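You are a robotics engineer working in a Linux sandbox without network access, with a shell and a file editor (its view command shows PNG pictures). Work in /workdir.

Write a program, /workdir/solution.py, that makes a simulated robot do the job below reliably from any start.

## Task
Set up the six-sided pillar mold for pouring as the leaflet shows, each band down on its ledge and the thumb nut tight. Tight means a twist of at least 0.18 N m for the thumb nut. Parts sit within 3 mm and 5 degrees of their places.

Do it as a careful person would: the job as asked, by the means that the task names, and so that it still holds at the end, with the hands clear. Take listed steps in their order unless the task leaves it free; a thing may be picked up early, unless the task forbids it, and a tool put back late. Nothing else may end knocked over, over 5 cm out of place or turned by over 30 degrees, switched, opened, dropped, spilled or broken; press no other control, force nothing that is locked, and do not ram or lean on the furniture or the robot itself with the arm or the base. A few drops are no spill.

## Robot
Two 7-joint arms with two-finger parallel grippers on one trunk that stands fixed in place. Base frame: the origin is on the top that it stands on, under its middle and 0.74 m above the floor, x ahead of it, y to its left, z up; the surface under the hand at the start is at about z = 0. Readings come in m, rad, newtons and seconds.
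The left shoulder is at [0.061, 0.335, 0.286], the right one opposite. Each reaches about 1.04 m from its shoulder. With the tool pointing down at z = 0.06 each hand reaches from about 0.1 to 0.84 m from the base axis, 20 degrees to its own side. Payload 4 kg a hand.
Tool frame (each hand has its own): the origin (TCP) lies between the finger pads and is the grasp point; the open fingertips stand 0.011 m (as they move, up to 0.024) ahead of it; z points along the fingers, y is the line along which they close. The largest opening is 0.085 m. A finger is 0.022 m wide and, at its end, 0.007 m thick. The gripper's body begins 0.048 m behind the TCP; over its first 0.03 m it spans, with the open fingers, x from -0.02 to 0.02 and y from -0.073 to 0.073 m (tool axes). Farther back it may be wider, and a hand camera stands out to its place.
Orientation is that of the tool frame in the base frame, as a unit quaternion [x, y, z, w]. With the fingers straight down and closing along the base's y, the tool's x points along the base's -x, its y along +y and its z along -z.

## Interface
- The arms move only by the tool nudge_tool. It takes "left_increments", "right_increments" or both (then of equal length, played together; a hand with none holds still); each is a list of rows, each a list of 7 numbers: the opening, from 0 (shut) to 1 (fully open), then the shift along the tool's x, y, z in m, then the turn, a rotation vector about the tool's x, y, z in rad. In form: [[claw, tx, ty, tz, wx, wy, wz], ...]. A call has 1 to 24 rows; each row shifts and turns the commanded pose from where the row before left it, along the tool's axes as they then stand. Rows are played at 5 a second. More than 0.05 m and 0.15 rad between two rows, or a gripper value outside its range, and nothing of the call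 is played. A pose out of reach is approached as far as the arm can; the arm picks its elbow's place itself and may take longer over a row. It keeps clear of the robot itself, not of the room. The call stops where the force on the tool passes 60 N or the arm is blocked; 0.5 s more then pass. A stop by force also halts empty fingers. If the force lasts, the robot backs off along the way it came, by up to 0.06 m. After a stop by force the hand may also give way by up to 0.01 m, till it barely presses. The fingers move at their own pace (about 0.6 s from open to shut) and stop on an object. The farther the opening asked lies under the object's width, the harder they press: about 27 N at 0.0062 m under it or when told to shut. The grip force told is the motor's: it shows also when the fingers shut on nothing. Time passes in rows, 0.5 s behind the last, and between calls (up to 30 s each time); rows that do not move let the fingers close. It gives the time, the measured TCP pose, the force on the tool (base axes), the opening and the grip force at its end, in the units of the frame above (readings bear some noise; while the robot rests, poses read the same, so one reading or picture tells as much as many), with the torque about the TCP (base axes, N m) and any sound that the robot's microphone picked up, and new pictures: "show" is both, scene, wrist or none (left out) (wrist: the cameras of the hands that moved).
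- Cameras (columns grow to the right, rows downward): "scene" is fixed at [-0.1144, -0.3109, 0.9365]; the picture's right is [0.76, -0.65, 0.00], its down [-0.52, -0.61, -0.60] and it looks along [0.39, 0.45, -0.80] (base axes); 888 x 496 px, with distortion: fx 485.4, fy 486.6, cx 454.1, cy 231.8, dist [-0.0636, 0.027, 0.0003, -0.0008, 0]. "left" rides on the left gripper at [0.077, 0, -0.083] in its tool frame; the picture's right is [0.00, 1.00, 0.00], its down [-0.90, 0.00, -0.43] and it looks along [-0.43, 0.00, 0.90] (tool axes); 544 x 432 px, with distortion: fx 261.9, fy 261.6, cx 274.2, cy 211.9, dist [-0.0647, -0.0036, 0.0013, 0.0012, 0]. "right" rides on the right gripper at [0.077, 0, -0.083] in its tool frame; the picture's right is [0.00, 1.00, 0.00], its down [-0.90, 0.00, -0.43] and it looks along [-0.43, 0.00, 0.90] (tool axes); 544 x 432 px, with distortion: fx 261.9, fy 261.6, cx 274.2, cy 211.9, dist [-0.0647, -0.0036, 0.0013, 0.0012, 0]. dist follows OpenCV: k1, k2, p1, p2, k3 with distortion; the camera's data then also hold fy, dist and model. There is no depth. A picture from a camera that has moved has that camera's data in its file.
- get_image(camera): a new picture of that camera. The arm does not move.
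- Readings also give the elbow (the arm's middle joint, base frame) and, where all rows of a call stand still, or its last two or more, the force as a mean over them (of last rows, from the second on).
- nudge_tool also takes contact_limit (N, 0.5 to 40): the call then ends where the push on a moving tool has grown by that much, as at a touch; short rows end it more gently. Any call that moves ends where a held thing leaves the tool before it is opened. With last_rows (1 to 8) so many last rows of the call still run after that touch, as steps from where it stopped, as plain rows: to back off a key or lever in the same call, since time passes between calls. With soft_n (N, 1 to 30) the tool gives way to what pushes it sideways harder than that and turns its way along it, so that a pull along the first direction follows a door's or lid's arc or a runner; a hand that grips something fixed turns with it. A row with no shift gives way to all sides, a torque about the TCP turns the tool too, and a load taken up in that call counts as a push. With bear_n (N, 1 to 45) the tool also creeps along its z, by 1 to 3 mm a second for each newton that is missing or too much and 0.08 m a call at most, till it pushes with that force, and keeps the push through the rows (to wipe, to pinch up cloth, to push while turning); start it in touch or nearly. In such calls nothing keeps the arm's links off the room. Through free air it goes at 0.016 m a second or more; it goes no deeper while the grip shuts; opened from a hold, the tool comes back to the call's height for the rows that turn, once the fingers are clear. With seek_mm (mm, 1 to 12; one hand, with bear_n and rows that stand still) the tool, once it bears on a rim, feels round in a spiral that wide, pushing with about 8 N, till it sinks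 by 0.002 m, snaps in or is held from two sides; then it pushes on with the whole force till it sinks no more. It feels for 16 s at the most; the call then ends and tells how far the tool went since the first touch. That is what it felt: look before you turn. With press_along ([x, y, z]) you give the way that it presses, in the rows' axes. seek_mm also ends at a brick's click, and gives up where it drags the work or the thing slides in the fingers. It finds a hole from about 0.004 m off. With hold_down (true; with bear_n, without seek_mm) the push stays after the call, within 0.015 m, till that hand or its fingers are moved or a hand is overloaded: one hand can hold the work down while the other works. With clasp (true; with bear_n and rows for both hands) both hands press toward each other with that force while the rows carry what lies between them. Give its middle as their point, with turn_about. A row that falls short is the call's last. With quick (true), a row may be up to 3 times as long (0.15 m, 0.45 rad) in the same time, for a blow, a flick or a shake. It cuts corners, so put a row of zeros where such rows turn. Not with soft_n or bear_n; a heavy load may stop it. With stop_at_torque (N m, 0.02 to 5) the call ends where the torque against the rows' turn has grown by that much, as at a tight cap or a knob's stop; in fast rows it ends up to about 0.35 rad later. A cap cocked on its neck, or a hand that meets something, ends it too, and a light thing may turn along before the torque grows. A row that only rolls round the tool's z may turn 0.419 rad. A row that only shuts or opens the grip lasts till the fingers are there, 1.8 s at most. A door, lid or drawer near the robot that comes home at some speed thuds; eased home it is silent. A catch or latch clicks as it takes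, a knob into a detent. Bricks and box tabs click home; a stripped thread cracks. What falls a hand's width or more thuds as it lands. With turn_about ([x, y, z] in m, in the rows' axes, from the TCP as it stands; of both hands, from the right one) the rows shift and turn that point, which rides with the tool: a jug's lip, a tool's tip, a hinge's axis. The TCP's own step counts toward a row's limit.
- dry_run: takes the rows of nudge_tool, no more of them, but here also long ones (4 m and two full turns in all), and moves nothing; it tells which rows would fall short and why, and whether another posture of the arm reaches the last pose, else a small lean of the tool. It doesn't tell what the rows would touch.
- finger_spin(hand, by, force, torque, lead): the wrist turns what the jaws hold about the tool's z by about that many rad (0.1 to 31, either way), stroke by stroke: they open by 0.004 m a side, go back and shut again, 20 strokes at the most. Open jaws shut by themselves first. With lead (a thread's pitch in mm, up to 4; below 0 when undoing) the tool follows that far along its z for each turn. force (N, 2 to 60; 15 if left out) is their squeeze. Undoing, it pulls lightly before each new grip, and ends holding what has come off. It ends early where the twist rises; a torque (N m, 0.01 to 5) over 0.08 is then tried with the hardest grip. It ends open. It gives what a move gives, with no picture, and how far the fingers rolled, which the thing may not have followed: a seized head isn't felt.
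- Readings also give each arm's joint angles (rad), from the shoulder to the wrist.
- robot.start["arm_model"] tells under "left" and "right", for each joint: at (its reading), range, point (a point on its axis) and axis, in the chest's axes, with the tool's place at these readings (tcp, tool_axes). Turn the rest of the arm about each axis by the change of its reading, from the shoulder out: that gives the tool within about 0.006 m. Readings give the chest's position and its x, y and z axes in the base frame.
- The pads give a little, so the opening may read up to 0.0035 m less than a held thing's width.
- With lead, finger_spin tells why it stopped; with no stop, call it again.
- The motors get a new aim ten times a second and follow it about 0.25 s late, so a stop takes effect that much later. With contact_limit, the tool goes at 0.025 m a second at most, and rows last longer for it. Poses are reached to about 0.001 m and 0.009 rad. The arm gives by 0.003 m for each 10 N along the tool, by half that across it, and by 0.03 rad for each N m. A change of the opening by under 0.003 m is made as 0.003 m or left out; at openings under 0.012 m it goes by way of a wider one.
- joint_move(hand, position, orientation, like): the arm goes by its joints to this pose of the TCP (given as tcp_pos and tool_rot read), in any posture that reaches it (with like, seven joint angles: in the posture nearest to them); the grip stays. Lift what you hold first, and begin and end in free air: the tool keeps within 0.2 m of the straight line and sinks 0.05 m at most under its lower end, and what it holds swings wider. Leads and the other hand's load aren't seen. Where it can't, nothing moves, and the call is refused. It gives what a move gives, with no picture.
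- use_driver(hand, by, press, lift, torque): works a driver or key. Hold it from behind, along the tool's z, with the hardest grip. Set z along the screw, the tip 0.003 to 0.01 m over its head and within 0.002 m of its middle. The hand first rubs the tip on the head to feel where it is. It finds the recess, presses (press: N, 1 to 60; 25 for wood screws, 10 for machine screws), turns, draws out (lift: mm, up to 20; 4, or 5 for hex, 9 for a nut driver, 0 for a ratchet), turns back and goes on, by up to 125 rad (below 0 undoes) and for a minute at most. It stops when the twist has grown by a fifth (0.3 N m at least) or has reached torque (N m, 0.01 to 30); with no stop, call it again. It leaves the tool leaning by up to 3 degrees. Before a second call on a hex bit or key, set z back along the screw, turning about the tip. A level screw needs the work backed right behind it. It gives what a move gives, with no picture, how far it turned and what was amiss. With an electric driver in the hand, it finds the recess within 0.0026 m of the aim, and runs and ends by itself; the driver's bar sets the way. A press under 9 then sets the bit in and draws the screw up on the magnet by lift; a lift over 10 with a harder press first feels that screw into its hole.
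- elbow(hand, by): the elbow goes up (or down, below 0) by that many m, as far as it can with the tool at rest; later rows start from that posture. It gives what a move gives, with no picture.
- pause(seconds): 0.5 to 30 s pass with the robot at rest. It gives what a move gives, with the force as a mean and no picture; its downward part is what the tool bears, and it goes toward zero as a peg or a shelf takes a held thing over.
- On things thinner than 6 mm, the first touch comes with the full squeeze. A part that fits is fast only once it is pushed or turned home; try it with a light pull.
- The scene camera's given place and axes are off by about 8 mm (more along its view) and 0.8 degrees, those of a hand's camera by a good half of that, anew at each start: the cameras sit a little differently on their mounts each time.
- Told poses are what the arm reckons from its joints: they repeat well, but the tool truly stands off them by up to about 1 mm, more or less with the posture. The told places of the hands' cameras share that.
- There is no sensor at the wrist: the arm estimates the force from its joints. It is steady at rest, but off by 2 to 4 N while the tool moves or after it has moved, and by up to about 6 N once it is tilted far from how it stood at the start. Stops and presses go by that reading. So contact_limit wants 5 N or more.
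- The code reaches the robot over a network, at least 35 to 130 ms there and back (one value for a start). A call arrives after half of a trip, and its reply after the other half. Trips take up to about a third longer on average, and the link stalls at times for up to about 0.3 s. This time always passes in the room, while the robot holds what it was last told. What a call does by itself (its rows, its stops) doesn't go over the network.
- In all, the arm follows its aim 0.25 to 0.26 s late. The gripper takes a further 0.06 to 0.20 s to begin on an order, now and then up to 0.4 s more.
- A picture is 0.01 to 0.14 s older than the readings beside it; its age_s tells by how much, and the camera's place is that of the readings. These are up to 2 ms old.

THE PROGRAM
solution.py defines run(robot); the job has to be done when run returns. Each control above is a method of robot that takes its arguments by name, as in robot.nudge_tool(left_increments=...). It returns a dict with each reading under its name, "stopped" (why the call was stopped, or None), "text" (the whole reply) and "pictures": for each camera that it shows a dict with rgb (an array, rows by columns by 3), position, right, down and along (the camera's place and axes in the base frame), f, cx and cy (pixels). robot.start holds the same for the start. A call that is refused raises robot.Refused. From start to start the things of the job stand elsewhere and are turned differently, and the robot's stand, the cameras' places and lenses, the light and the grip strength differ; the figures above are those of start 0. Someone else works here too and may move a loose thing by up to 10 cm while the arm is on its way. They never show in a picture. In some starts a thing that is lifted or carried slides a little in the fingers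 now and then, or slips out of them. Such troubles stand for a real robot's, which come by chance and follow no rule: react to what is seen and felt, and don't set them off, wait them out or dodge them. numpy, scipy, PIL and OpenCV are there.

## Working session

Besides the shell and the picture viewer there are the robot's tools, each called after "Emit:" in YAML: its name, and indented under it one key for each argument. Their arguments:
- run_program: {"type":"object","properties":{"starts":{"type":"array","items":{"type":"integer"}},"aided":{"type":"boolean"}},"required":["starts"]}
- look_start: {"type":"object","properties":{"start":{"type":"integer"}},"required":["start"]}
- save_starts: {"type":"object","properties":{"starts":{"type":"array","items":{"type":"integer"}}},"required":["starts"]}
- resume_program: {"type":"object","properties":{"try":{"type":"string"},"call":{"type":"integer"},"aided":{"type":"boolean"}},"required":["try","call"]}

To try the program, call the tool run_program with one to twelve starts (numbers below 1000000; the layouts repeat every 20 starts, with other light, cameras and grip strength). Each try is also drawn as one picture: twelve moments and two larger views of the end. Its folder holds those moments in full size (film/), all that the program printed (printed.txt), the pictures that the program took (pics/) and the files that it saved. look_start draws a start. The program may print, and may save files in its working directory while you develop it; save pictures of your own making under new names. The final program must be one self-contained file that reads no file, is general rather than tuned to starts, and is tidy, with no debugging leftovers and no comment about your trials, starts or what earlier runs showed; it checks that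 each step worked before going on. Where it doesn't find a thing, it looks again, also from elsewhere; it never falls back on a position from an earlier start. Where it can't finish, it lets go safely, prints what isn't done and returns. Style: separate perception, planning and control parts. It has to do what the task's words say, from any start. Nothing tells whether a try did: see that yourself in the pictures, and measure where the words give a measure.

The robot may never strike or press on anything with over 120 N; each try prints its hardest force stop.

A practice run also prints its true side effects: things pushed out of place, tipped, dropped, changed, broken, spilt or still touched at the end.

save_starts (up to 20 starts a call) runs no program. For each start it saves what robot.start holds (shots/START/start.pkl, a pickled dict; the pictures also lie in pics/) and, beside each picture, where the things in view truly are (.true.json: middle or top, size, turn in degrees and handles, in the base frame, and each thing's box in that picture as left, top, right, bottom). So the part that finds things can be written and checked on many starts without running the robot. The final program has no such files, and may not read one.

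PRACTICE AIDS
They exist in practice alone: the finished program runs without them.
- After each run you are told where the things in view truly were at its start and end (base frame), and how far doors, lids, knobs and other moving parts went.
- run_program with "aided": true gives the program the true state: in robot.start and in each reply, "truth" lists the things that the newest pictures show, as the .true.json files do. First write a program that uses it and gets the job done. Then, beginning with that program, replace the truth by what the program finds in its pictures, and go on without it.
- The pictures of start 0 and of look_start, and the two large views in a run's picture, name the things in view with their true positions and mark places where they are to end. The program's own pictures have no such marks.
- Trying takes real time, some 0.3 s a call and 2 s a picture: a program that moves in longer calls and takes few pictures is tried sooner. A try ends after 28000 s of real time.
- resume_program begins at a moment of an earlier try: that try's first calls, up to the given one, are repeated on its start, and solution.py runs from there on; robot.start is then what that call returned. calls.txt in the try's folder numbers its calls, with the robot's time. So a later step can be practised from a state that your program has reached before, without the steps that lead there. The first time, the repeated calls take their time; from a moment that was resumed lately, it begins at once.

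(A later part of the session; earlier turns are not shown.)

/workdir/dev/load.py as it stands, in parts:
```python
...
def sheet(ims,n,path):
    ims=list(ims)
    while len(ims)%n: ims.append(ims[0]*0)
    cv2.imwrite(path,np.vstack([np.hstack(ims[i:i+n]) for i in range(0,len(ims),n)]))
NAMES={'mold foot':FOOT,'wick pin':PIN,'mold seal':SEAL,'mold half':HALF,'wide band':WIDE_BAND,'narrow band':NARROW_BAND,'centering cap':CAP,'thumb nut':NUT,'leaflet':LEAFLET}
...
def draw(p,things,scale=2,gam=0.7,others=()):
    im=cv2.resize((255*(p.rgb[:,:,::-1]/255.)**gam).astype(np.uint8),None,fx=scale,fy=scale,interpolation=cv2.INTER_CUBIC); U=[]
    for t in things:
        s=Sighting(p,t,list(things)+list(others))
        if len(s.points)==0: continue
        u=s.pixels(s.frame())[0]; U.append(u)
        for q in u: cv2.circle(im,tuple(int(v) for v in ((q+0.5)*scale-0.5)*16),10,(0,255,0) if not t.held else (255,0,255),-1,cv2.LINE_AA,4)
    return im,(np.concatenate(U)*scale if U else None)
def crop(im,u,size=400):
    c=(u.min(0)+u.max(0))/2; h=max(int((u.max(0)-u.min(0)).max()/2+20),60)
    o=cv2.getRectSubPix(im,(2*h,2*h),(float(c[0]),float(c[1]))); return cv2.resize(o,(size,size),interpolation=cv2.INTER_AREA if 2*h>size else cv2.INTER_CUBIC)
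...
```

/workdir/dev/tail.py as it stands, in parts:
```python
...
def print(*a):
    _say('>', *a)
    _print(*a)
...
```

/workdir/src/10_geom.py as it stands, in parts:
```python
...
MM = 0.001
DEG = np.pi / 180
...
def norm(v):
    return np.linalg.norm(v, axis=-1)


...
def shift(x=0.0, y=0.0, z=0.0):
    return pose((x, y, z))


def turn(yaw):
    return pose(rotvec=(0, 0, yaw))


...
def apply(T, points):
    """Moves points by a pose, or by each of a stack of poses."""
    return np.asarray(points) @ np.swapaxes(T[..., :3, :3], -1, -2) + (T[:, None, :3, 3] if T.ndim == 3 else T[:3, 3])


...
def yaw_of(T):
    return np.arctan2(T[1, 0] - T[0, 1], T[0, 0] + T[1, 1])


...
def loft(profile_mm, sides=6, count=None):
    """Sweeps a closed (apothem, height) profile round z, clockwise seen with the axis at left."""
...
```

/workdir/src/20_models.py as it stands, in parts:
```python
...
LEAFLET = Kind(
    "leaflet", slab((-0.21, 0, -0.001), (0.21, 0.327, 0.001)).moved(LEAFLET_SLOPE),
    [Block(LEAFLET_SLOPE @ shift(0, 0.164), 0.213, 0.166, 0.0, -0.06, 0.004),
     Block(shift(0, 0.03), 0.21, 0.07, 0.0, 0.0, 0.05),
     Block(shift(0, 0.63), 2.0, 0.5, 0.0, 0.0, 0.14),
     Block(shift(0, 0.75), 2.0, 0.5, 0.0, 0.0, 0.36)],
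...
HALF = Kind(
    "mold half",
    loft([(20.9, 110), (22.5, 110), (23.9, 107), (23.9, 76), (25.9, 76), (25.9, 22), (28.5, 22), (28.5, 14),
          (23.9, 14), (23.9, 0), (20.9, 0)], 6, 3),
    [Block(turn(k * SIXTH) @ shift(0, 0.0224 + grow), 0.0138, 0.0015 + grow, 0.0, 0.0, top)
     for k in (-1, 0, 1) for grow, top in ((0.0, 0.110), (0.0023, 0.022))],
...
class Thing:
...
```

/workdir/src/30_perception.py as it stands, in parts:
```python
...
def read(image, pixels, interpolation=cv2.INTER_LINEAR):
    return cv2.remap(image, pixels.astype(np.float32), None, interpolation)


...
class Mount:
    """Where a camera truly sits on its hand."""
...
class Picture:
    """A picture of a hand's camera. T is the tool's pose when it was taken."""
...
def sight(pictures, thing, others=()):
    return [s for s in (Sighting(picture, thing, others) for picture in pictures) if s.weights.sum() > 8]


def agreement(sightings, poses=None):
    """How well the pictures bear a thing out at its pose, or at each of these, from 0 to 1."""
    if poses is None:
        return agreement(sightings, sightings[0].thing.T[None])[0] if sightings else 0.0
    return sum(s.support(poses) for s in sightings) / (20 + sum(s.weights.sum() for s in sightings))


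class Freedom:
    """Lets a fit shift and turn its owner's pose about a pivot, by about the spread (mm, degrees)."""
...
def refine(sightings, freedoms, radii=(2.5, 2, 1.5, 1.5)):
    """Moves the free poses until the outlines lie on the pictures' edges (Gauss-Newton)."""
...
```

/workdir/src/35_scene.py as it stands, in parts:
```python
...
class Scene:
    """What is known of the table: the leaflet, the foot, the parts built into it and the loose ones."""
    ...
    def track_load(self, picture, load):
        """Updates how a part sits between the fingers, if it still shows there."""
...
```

```bash
cd /workdir && cat > dev/cmp.py <<'E'
exec(open('/workdir/dev/load.py').read())
S=pickle.load(open(glob.glob(f'/workdir/runs/{sys.argv[1]}*/shots.pkl')[0],'rb'))
lo,hi=(int(sys.argv[2]),int(sys.argv[3])) if len(sys.argv)>3 else (0,9999)
for s in S:
    if not lo<=s['call']<=hi or not s.get('truth') or 'scene' not in s: continue
    for name,T,held in s['scene']:
        if not held: continue
        W=s['tcp']@T; k=[k for k in NAMES.values() if k.name==name][0]
        c=apply(W,k.solid.middle)
        ts=[t for t in s['truth'] if NAMES.get(t['name']) is k]
        if not ts: continue
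        t=min(ts,key=lambda t:norm(np.array(t['centre'])-c))
        print(s['call'],s['tag'][-30:],name,'est-true',np.round((c-t['centre'])/MM,1),'true',t['centre'],'tcp z %.4f'%s['tcp'][2,3],'hold',np.round(T[:3,3]/MM,1),{a:b for a,b in t.items() if a in('yaw','tilt')}, 'yaw %.1f'%(yaw_of(W)/DEG))
E
python dev/cmp.py 018 | head -30; python - <<'E'
import pickle
S=pickle.load(open('/workdir/runs/018_start122/shots.pkl','rb'))
print(S[-1]['truth'])
E
```

```text
56 run build_in take look wick pin est-true [-0.5 -0.1 60.3] true [0.404, 0.206, 0.064] tcp z 0.1674 hold [ -0.   -0.  107.1] {'yaw': 93.0, 'tilt': 0} yaw 33.6
64 build_in take check_load look wick pin est-true [-0.4  0.1  0.8] true [0.405, 0.206, 0.094] tcp z 0.1375 hold [ -0.4   0.3 106.7] {'yaw': 93.0, 'tilt': 0} yaw 33.4
66 put_in aim check_load look wick pin est-true [ 0.4 -0.5  1.2] true [0.393, 0.024, 0.107] tcp z 0.1508 hold [ -0.3   0.2 106.6] {'yaw': 109.0, 'tilt': 0} yaw 48.6
69 put_in aim check_load look wick pin est-true [-0.6 -0.8  0.4] true [0.394, 0.025, 0.1] tcp z 0.1428 hold [ -0.1   0.3 106.4] {'yaw': 108.0, 'tilt': 0} yaw 48.1
87 run build_in take look seal est-true [ 0.1 -1.5 29.4] true [0.313, 0.289, 0.012] tcp z 0.0570 hold [-0.  -0.  27.6] {'yaw': -161.0, 'tilt': 0} yaw 18.7
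99 build_in take check_load look seal est-true [-1.2 -0.6  0. ] true [0.313, 0.29, 0.041] tcp z 0.0584 hold [-0.9  0.4 29.4] {'yaw': -161.0, 'tilt': 0} yaw 19.0
101 put_in aim check_load look seal est-true [-0.6 -0.6 -0.8] true [0.392, 0.025, 0.17] tcp z 0.1869 hold [-1.2  0.6 29.7] {'yaw': -132.0, 'tilt': 0} yaw 48.2
107 put_in aim check_load look seal est-true [-1.2 -0.3 -0.7] true [0.394, 0.024, 0.161] tcp z 0.1780 hold [-1.2  0.6 29.7] {'yaw': -132.0, 'tilt': 0} yaw 48.2
147 run build_in take look mold half est-true [-0.3 -1.7 31.2] true [0.262, 0.11, 0.055] tcp z 0.1499 hold [ -0.5  22.4 118.6] {'yaw': 84.0, 'tilt': 0} yaw 84.3
159 build_in take check_load look mold half est-true [0.3 0.2 0.9] true [0.263, 0.109, 0.085] tcp z 0.1480 hold [  0.2  22.9 117.1] {'yaw': 84.0, 'tilt': 0} yaw 84.1
161 put_in aim check_load look mold half est-true [0.4 0.  2.5] true [0.375, 0.018, 0.209] tcp z 0.2725 hold [  0.1  22.7 116. ] {'yaw': 108.0, 'tilt': 0} yaw 108.3
164 put_in aim check_load look mold half est-true [ 0.  -0.   3.2] true [0.376, 0.019, 0.099] tcp z 0.1627 hold [  0.5  22.7 115.5] {'yaw': 109.0, 'tilt': 0} yaw 109.0
175 put_in aim check_load look mold half est-true [0.2 0.5 2.3] true [0.376, 0.018, 0.1] tcp z 0.1628 hold [  0.8  22.8 115.5] {'yaw': 108.0, 'tilt': 0} yaw 108.4
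185 put_in aim check_load look mold half est-true [-0.3  0.4  3.3] true [0.377, 0.017, 0.098] tcp z 0.1616 hold [  0.6  22.9 115.3] {'yaw': 108.0, 'tilt': 0} yaw 108.3
195 put_in aim check_load look mold half est-true [0.2 0.5 2.6] true [0.376, 0.018, 0.1] tcp z 0.1629 hold [  1.8  22.9 115.3] {'yaw': 109.0, 'tilt': 1} yaw 109.0
206 put_in aim check_load look mold half est-true [0.2 0.2 2.3] true [0.376, 0.019, 0.099] tcp z 0.1618 hold [  1.6  23.  115.4] {'yaw': 108.0, 'tilt': 0} yaw 108.4
216 put_in aim check_load look mold half est-true [0.6 0.2 2.3] true [0.375, 0.018, 0.099] tcp z 0.1618 hold [  2.1  22.5 115.5] {'yaw': 108.0, 'tilt': 0} yaw 108.4
226 put_in aim check_load look mold half est-true [-0.1  0.4  2.8] true [0.377, 0.018, 0.099] tcp z 0.1621 hold [  2.6  23.  115.4] {'yaw': 108.0, 'tilt': 1} yaw 108.4
236 put_in aim check_load look mold half est-true [-0.   0.8  3.3] true [0.376, 0.017, 0.099] tcp z 0.1626 hold [  2.8  22.9 115.2] {'yaw': 108.0, 'tilt': 0} yaw 108.5
246 put_in aim check_load look mold half est-true [0.1 0.3 3.1] true [0.376, 0.017, 0.098] tcp z 0.1614 hold [  2.1  22.7 115.3] {'yaw': 108.0, 'tilt': 0} yaw 108.3
256 put_in aim check_load look mold half est-true [0.  0.2 2.3] true [0.375, 0.019, 0.099] tcp z 0.1620 hold [  4.9  22.5 115.7] {'yaw': 109.0, 'tilt': 2} yaw 108.6
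266 put_in aim check_load look mold half est-true [-0.2  0.4  2.7] true [0.377, 0.018, 0.1] tcp z 0.1631 hold [  5.1  23.1 115.3] {'yaw': 109.0, 'tilt': 0} yaw 108.9
276 put_in aim check_load look mold half est-true [0.6 0.1 3. ] true [0.375, 0.019, 0.099] tcp z 0.1624 hold [  6.4  22.5 115.3] {'yaw': 109.0, 'tilt': 1} yaw 108.5
286 put_in aim check_load look mold half est-true [0.3 0.6 2.2] true [0.376, 0.018, 0.099] tcp z 0.1617 hold [  7.3  23.  115.3] {'yaw': 109.0, 'tilt': 1} yaw 108.7
[{'name': 'mold foot', 'centre': [0.393, 0.024, 0.015], 'size': [0.143, 0.124, 0.03], 'yaw': -71.0, 'tilt': 0, 'foot_top_z': [0.0, 0.03]}, {'name': 'wick pin', 'centre': [0.393, 0.024, 0.078], 'size': [0.055, 0.047, 0.128], 'yaw': 108.0, 'tilt': 0, 'foot_top_z': [0.014, 0.142]}, {'name': 'mold seal', 'centre': [0.394, 0.024, 0.029], 'size': [0.055, 0.047, 0.024], 'yaw': -131.0, 'tilt': 0, 'foot_top_z': [0.017, 0.041]}, {'name': 'mold half', 'centre': [0.376, 0.018, 0.099], 'size': [0.066, 0.028, 0.11], 'yaw': 109.0, 'tilt': 1, 'foot_top_z': [0.043, 0.154]}, {'name': 'mold half', 'centre': [0.334, 0.446, 0.055], 'size': [0.066, 0.028, 0.11], 'yaw': 71.0, 'tilt': 0, 'foot_top_z': [0.0, 0.11]}, {'name': 'wide band', 'centre': [0.246, -0.013, 0.008], 'size': [0.068, 0.059, 0.016], 'yaw': 2.0, 'tilt': 0, 'foot_top_z': [0.0, 0.016]}, {'name': 'narrow band', 'centre': [0.111, -0.028, 0.008], 'size': [0.064, 0.055, 0.016], 'yaw': -36.0, 'tilt': 0, 'foot_top_z': [0.0, 0.016]}, {'name': 'centering cap', 'centre': [0.474, -0.166, 0.008], 'size': [0.065, 0.056, 0.015], 'yaw': 177.0, 'tilt': 0, 'foot_top_z': [0.0, 0.015]}, {'name': 'thumb nut', 'centre': [0.151, 0.102, 0.01], 'size': [0.028, 0.028, 0.02], 'yaw': 83.0, 'tilt': 0, 'foot_top_z': [0.0, 0.02]}, {'name': 'leaflet', 'centre': [0.613, 0.158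, 0.133], 'size': [0.42, 0.193, 0.265], 'yaw': -93.0, 'tilt': 0, 'foot_top_z': [0.0, 0.265]}]
```

```bash
cd /workdir && cat > dev/show.py <<'E'
exec(open('/workdir/dev/load.py').read())
S=pickle.load(open(glob.glob(f'/workdir/runs/{sys.argv[1]}*/shots.pkl')[0],'rb'))
K={k.name:k for k in NAMES.values()}
ims=[]
for c in map(int,sys.argv[2:]):
    s=min(S,key=lambda s:abs(s['call']-c))
    p=Picture(s,s['tcp'],Mount(s['mount']),s['opening'])
    th=[Thing(K[n],T,h) for n,T,h in s['scene']]
    im,_=draw(p,th,2); cv2.putText(im,'%d %s'%(s['call'],s['tag'][-28:]),(5,20),0,0.7,(0,0,255),2)
    ims.append(im if len(sys.argv)<5 else cv2.resize(im,None,fx=0.6,fy=0.6,interpolation=cv2.INTER_AREA))
sheet(ims,min(len(ims),2 if len(ims)<5 else 3),'/workdir/dev/o.png')
E
python dev/show.py 018 175; python - <<'E'
import pickle,numpy as np
S=pickle.load(open('/workdir/runs/018_start122/shots.pkl','rb'))
for h in ('left','right'): print(h,[s['mount'][:3,3] for s in S if s['hand']==h][-1])
E
```

```text
left [ 0.07385923 -0.00209575 -0.08014477]
right [ 0.07862251 -0.00128713 -0.09072986]
```

View /workdir/dev/o.png

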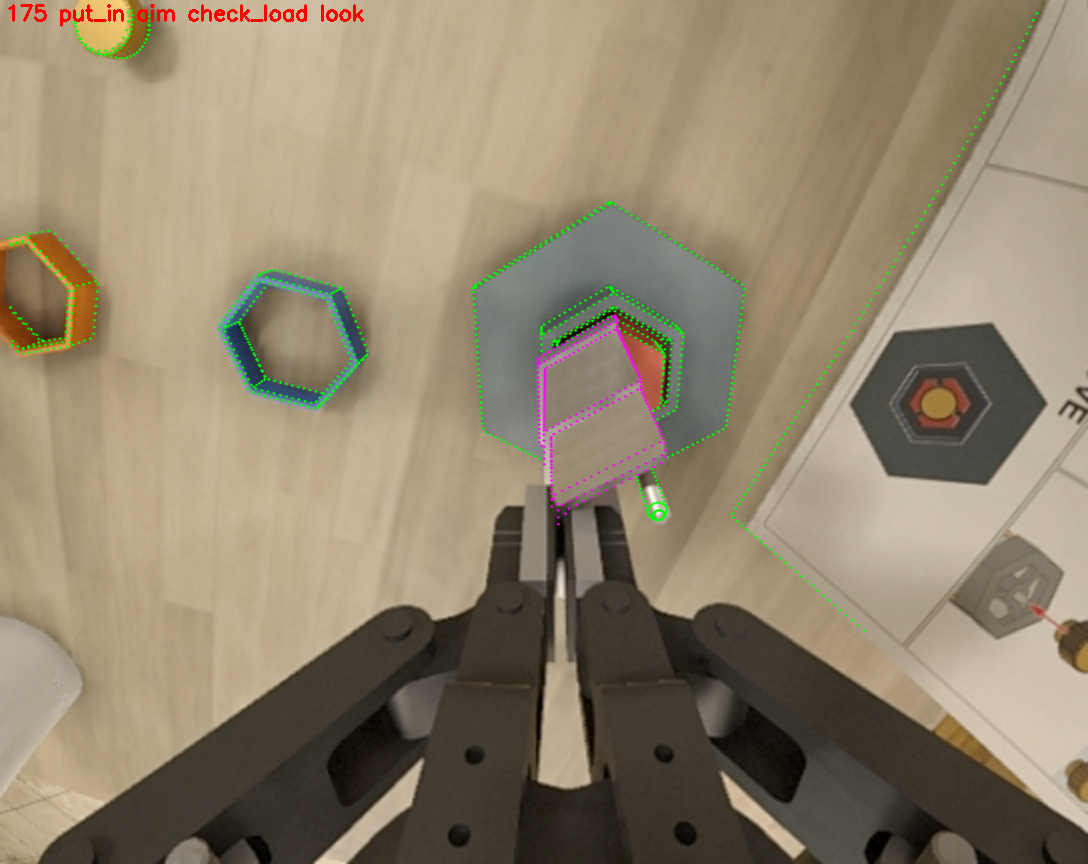

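```bash
cd /workdir && cat > dev/z.py <<'E'
exec(open('/workdir/dev/load.py').read())
S=pickle.load(open(glob.glob('/workdir/runs/018*/shots.pkl')[0],'rb'))
K={k.name:k for k in NAMES.values()}
ims=[]
for c in (147,159,175):
    s=min(S,key=lambda s:abs(s['call']-c))
    p=Picture(s,s['tcp'],Mount(s['mount']),s['opening'])
    th=[Thing(K[n],T.copy(),h) for n,T,h in s['scene'] if h]
    if c==175: th[0].T[2,3]=0.118
    if c==159: th[0].T[2,3]=0.118
    if c==147: th=[Thing(HALF,shift(0.2771,0.1072)@turn(84*DEG))]
    a,u=draw(p,th,5); b,_=draw(p,[],5)
    ims+=[crop(b,u,520),crop(a,u,520)]
sheet([ims[i] for i in (0,2,4,1,3,5)],3,'/workdir/dev/o.png')
E
python dev/z.py
```

```text
(no output)
```

View /workdir/dev/o.png

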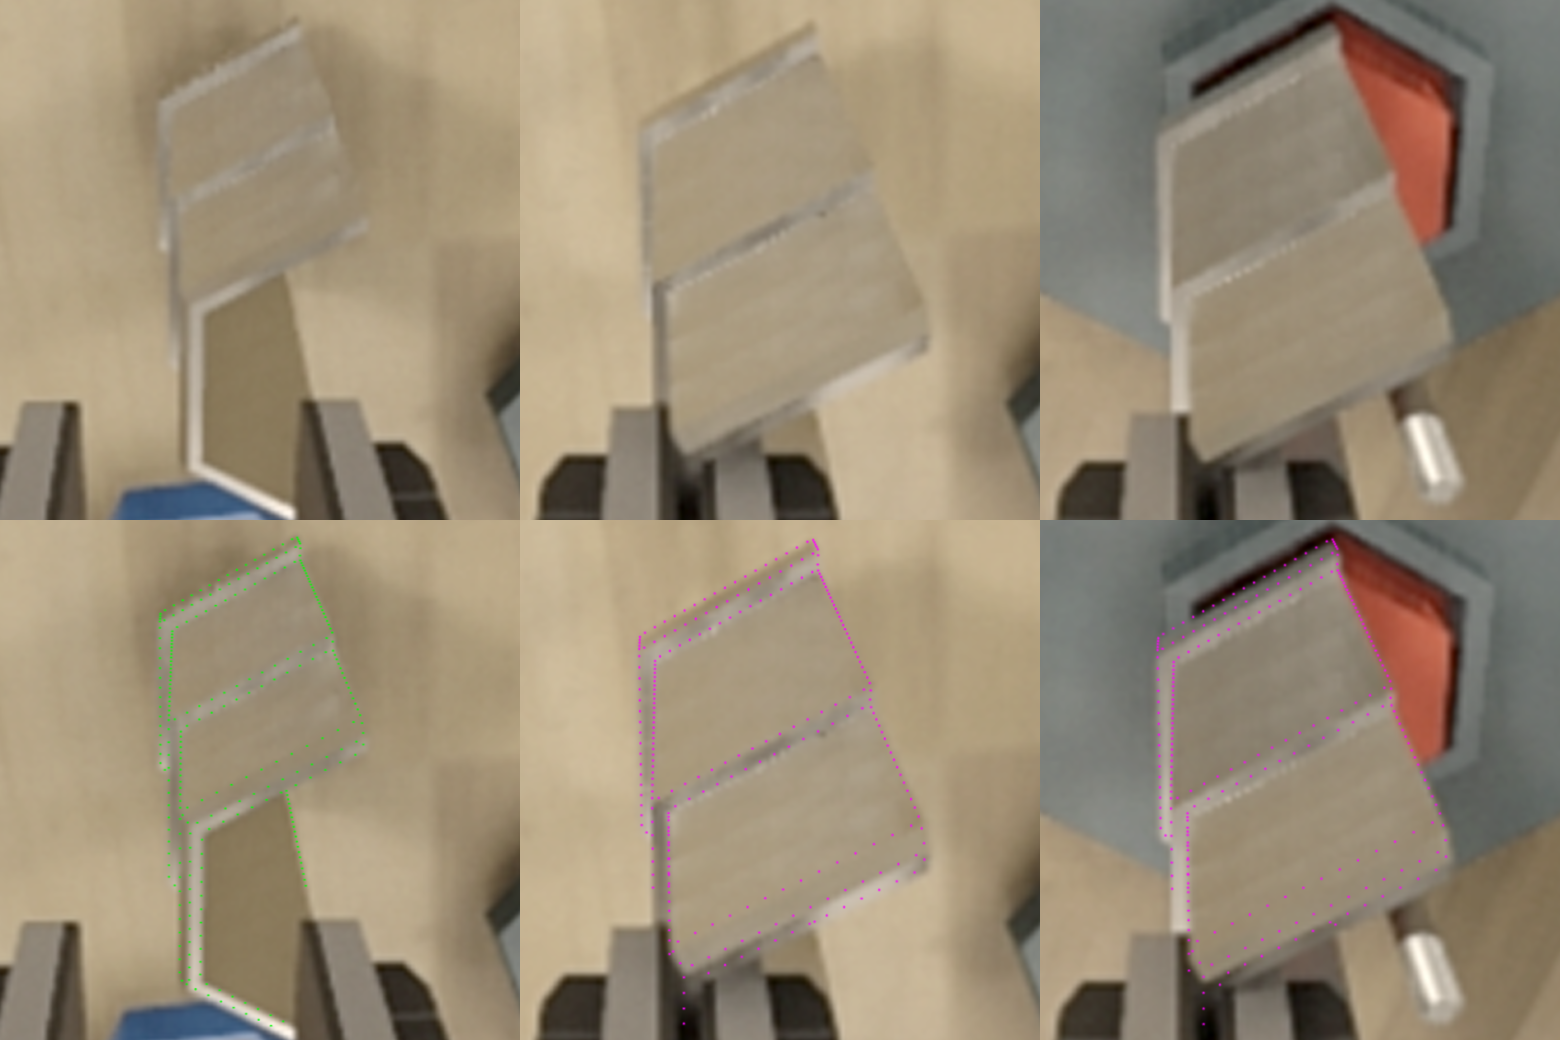

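```bash
cd /workdir && python - <<'E'
s=open('src/20_models.py').read()
s=s.replace("""loft([(20.9, 110), (22.5, 110), (23.9, 107), (23.9, 76), (25.9, 76), (25.9, 22), (28.5, 22), (28.5, 14),
          (23.9, 14), (23.9, 0), (20.9, 0)], 6, 3),""","""loft([(20.9, 110), (23.9, 110), (23.9, 76), (25.9, 76), (25.9, 22), (28.5, 22), (28.5, 14), (23.9, 14),
          (23.9, 0), (20.9, 0)], 6, 3),""")
open('src/20_models.py','w').write(s)
E
cat > dev/z.py <<'E'
exec(open('/workdir/dev/load.py').read())
S=pickle.load(open(glob.glob('/workdir/runs/018*/shots.pkl')[0],'rb'))
K={k.name:k for k in NAMES.values()}
sc=Scene()
for s in S:
    if s['call']<159: continue
    p=Picture(s,s['tcp'],Mount(s['mount']),s['opening'])
    th=[Thing(K[n],T.copy(),h) for n,T,h in s['scene'] if h][0]
    for i in range(4): sc.track_load(p,th)
    print(s['call'],np.round(th.T[:3,3]/MM,1),'%.2f'%agreement(sight([p],th)))
E
python dev/z.py
```

```text
159 [  0.5  22.9 115.6] 0.64
161 [  0.2  22.7 115.7] 0.58
164 [  0.6  22.7 115.2] 0.59
175 [  0.9  22.8 115.5] 0.59
185 [  0.6  23.  115.1] 0.61
195 [  1.9  22.9 115.2] 0.59
206 [  1.7  23.  115.4] 0.59
216 [  2.2  22.5 115.5] 0.59
226 [  2.6  23.  115.3] 0.58
236 [  2.9  22.9 115.2] 0.59
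246 [  2.1  22.7 115.2] 0.61
256 [  5.1  22.5 115.3] 0.61
266 [  5.1  23.1 115.1] 0.60
276 [  6.6  22.5 115.3] 0.62
286 [  7.4  23.  115.4] 0.63
```

```bash
cd /workdir && cat > dev/z.py <<'E'
exec(open('/workdir/dev/load.py').read())
S=pickle.load(open(glob.glob('/workdir/runs/018*/shots.pkl')[0],'rb'))
K={k.name:k for k in NAMES.values()}
sc=Scene()
for h in sc.mounts: sc.mounts[h].T=[s['mount'] for s in S if s['hand']==h][-1]
print([ (s['call'],s['hand'][0]) for s in S])
# per picture: free the height of each thing, with the mount as calibrated
for s in S:
    if s['call']<50 or s['call']>170: continue
    p=Picture(s,s['tcp'],sc.mounts[s['hand']],s['opening'])
    th=[Thing(K[n],T.copy(),h) for n,T,h in s['scene']]
    out=[]
    for t in th:
        if t.held or t.kind is LEAFLET: continue
        sg=sight([p],t,th)
        if not sg or sg[0].weights.sum()<50 or agreement(sg)<0.4: continue
        T0=t.T; refine(sg,[Freedom(t,(5,5,8,0,0,3),shift(*t.T[:3,3]))],(2.5,2,2,1.5,1.5,1.5,1.5))
        out.append('%s %.1f (%d)'%(t.kind.name[:6],(t.T[2,3]-T0[2,3])/MM,sg[0].weights.sum())); t.T=T0
    print(s['call'],s['hand'],'z %.3f'%s['tcp'][2,3],out)
E
python dev/z.py
```

```text
[(7, 'l'), (9, 'l'), (11, 'l'), (13, 'l'), (15, 'l'), (17, 'l'), (19, 'l'), (22, 'r'), (24, 'r'), (26, 'r'), (28, 'r'), (30, 'r'), (32, 'r'), (34, 'r'), (36, 'r'), (38, 'r'), (42, 'r'), (45, 'l'), (48, 'l'), (51, 'l'), (54, 'l'), (56, 'l'), (64, 'l'), (66, 'l'), (69, 'l'), (78, 'l'), (80, 'l'), (85, 'r'), (87, 'r'), (99, 'r'), (101, 'r'), (107, 'r'), (118, 'l'), (128, 'r'), (140, 'r'), (142, 'r'), (145, 'r'), (147, 'r'), (159, 'r'), (161, 'r'), (164, 'r'), (175, 'r'), (185, 'r'), (195, 'r'), (206, 'r'), (216, 'r'), (226, 'r'), (236, 'r'), (246, 'r'), (256, 'r'), (266, 'r'), (276, 'r'), (286, 'r')]
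51 left z 0.200 ['foot 0.3 (429)', 'wide b -1.2 (173)', 'narrow 0.2 (139)', 'center -0.7 (128)', 'mold h 1.1 (301)']
54 left z 0.177 ['foot -6.6 (63)', 'seal -1.7 (123)', 'mold h 1.6 (276)', 'wick p -1.2 (126)']
56 left z 0.167 ['foot 3.0 (66)', 'seal 1.3 (83)', 'mold h 1.6 (264)']
64 left z 0.138 ['foot -0.3 (63)', 'seal 1.5 (114)', 'mold h 1.7 (229)']
66 left z 0.151 ['foot 0.6 (369)', 'wide b 1.6 (227)', 'thumb  -1.5 (56)']
69 left z 0.143 ['foot 0.8 (376)', 'wide b 1.8 (228)', 'thumb  -1.7 (57)']
78 left z 0.190 ['foot 0.2 (448)', 'wide b -0.5 (195)', 'narrow 1.0 (151)', 'seal -0.4 (80)', 'mold h 0.9 (242)']
80 left z 0.190 ['foot 0.3 (419)', 'wick p -0.2 (103)', 'seal 2.6 (80)', 'center -0.3 (170)', 'mold h -0.1 (282)']
85 right z 0.177 ['thumb  -1.8 (64)', 'mold h 1.7 (118)', 'seal -0.6 (122)']
87 right z 0.057 []
99 right z 0.058 []
101 right z 0.187 ['foot 0.6 (386)', 'wick p -2.2 (55)', 'center 1.3 (198)']
107 right z 0.178 ['foot 0.7 (387)', 'wick p -1.9 (54)', 'center 1.7 (209)']
118 left z 0.213 ['foot 0.3 (367)', 'wide b 1.7 (158)', 'narrow 0.2 (120)', 'center 1.5 (191)', 'mold h 0.2 (164)']
128 right z 0.214 ['foot 0.6 (322)', 'center 1.3 (167)']
140 right z 0.191 ['foot 0.6 (397)', 'wide b -0.2 (142)', 'narrow 1.6 (107)', 'center 1.3 (185)', 'mold h 1.3 (144)']
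142 right z 0.189 ['foot -0.4 (370)', 'wick p -0.8 (66)', 'seal 2.9 (79)', 'wide b 1.6 (191)', 'narrow 0.8 (109)', 'thumb  -2.6 (50)', 'mold h 1.1 (138)']
145 right z 0.176 ['foot 0.5 (263)', 'seal 1.8 (54)', 'wide b 0.6 (166)', 'thumb  -3.4 (68)', 'mold h 1.6 (209)']
147 right z 0.150 ['foot 0.3 (286)', 'seal 0.8 (72)', 'wide b 1.2 (98)', 'thumb  -1.9 (74)']
159 right z 0.148 ['foot 1.0 (317)', 'seal 1.8 (71)', 'narrow -1.1 (80)', 'thumb  -3.0 (75)']
161 right z 0.273 ['foot 0.2 (234)', 'seal 4.2 (59)', 'wide b 0.8 (147)', 'narrow -5.4 (139)', 'thumb  -6.9 (62)']
164 right z 0.163 ['foot 0.9 (287)', 'wide b -0.2 (210)', 'narrow -1.2 (109)']
```

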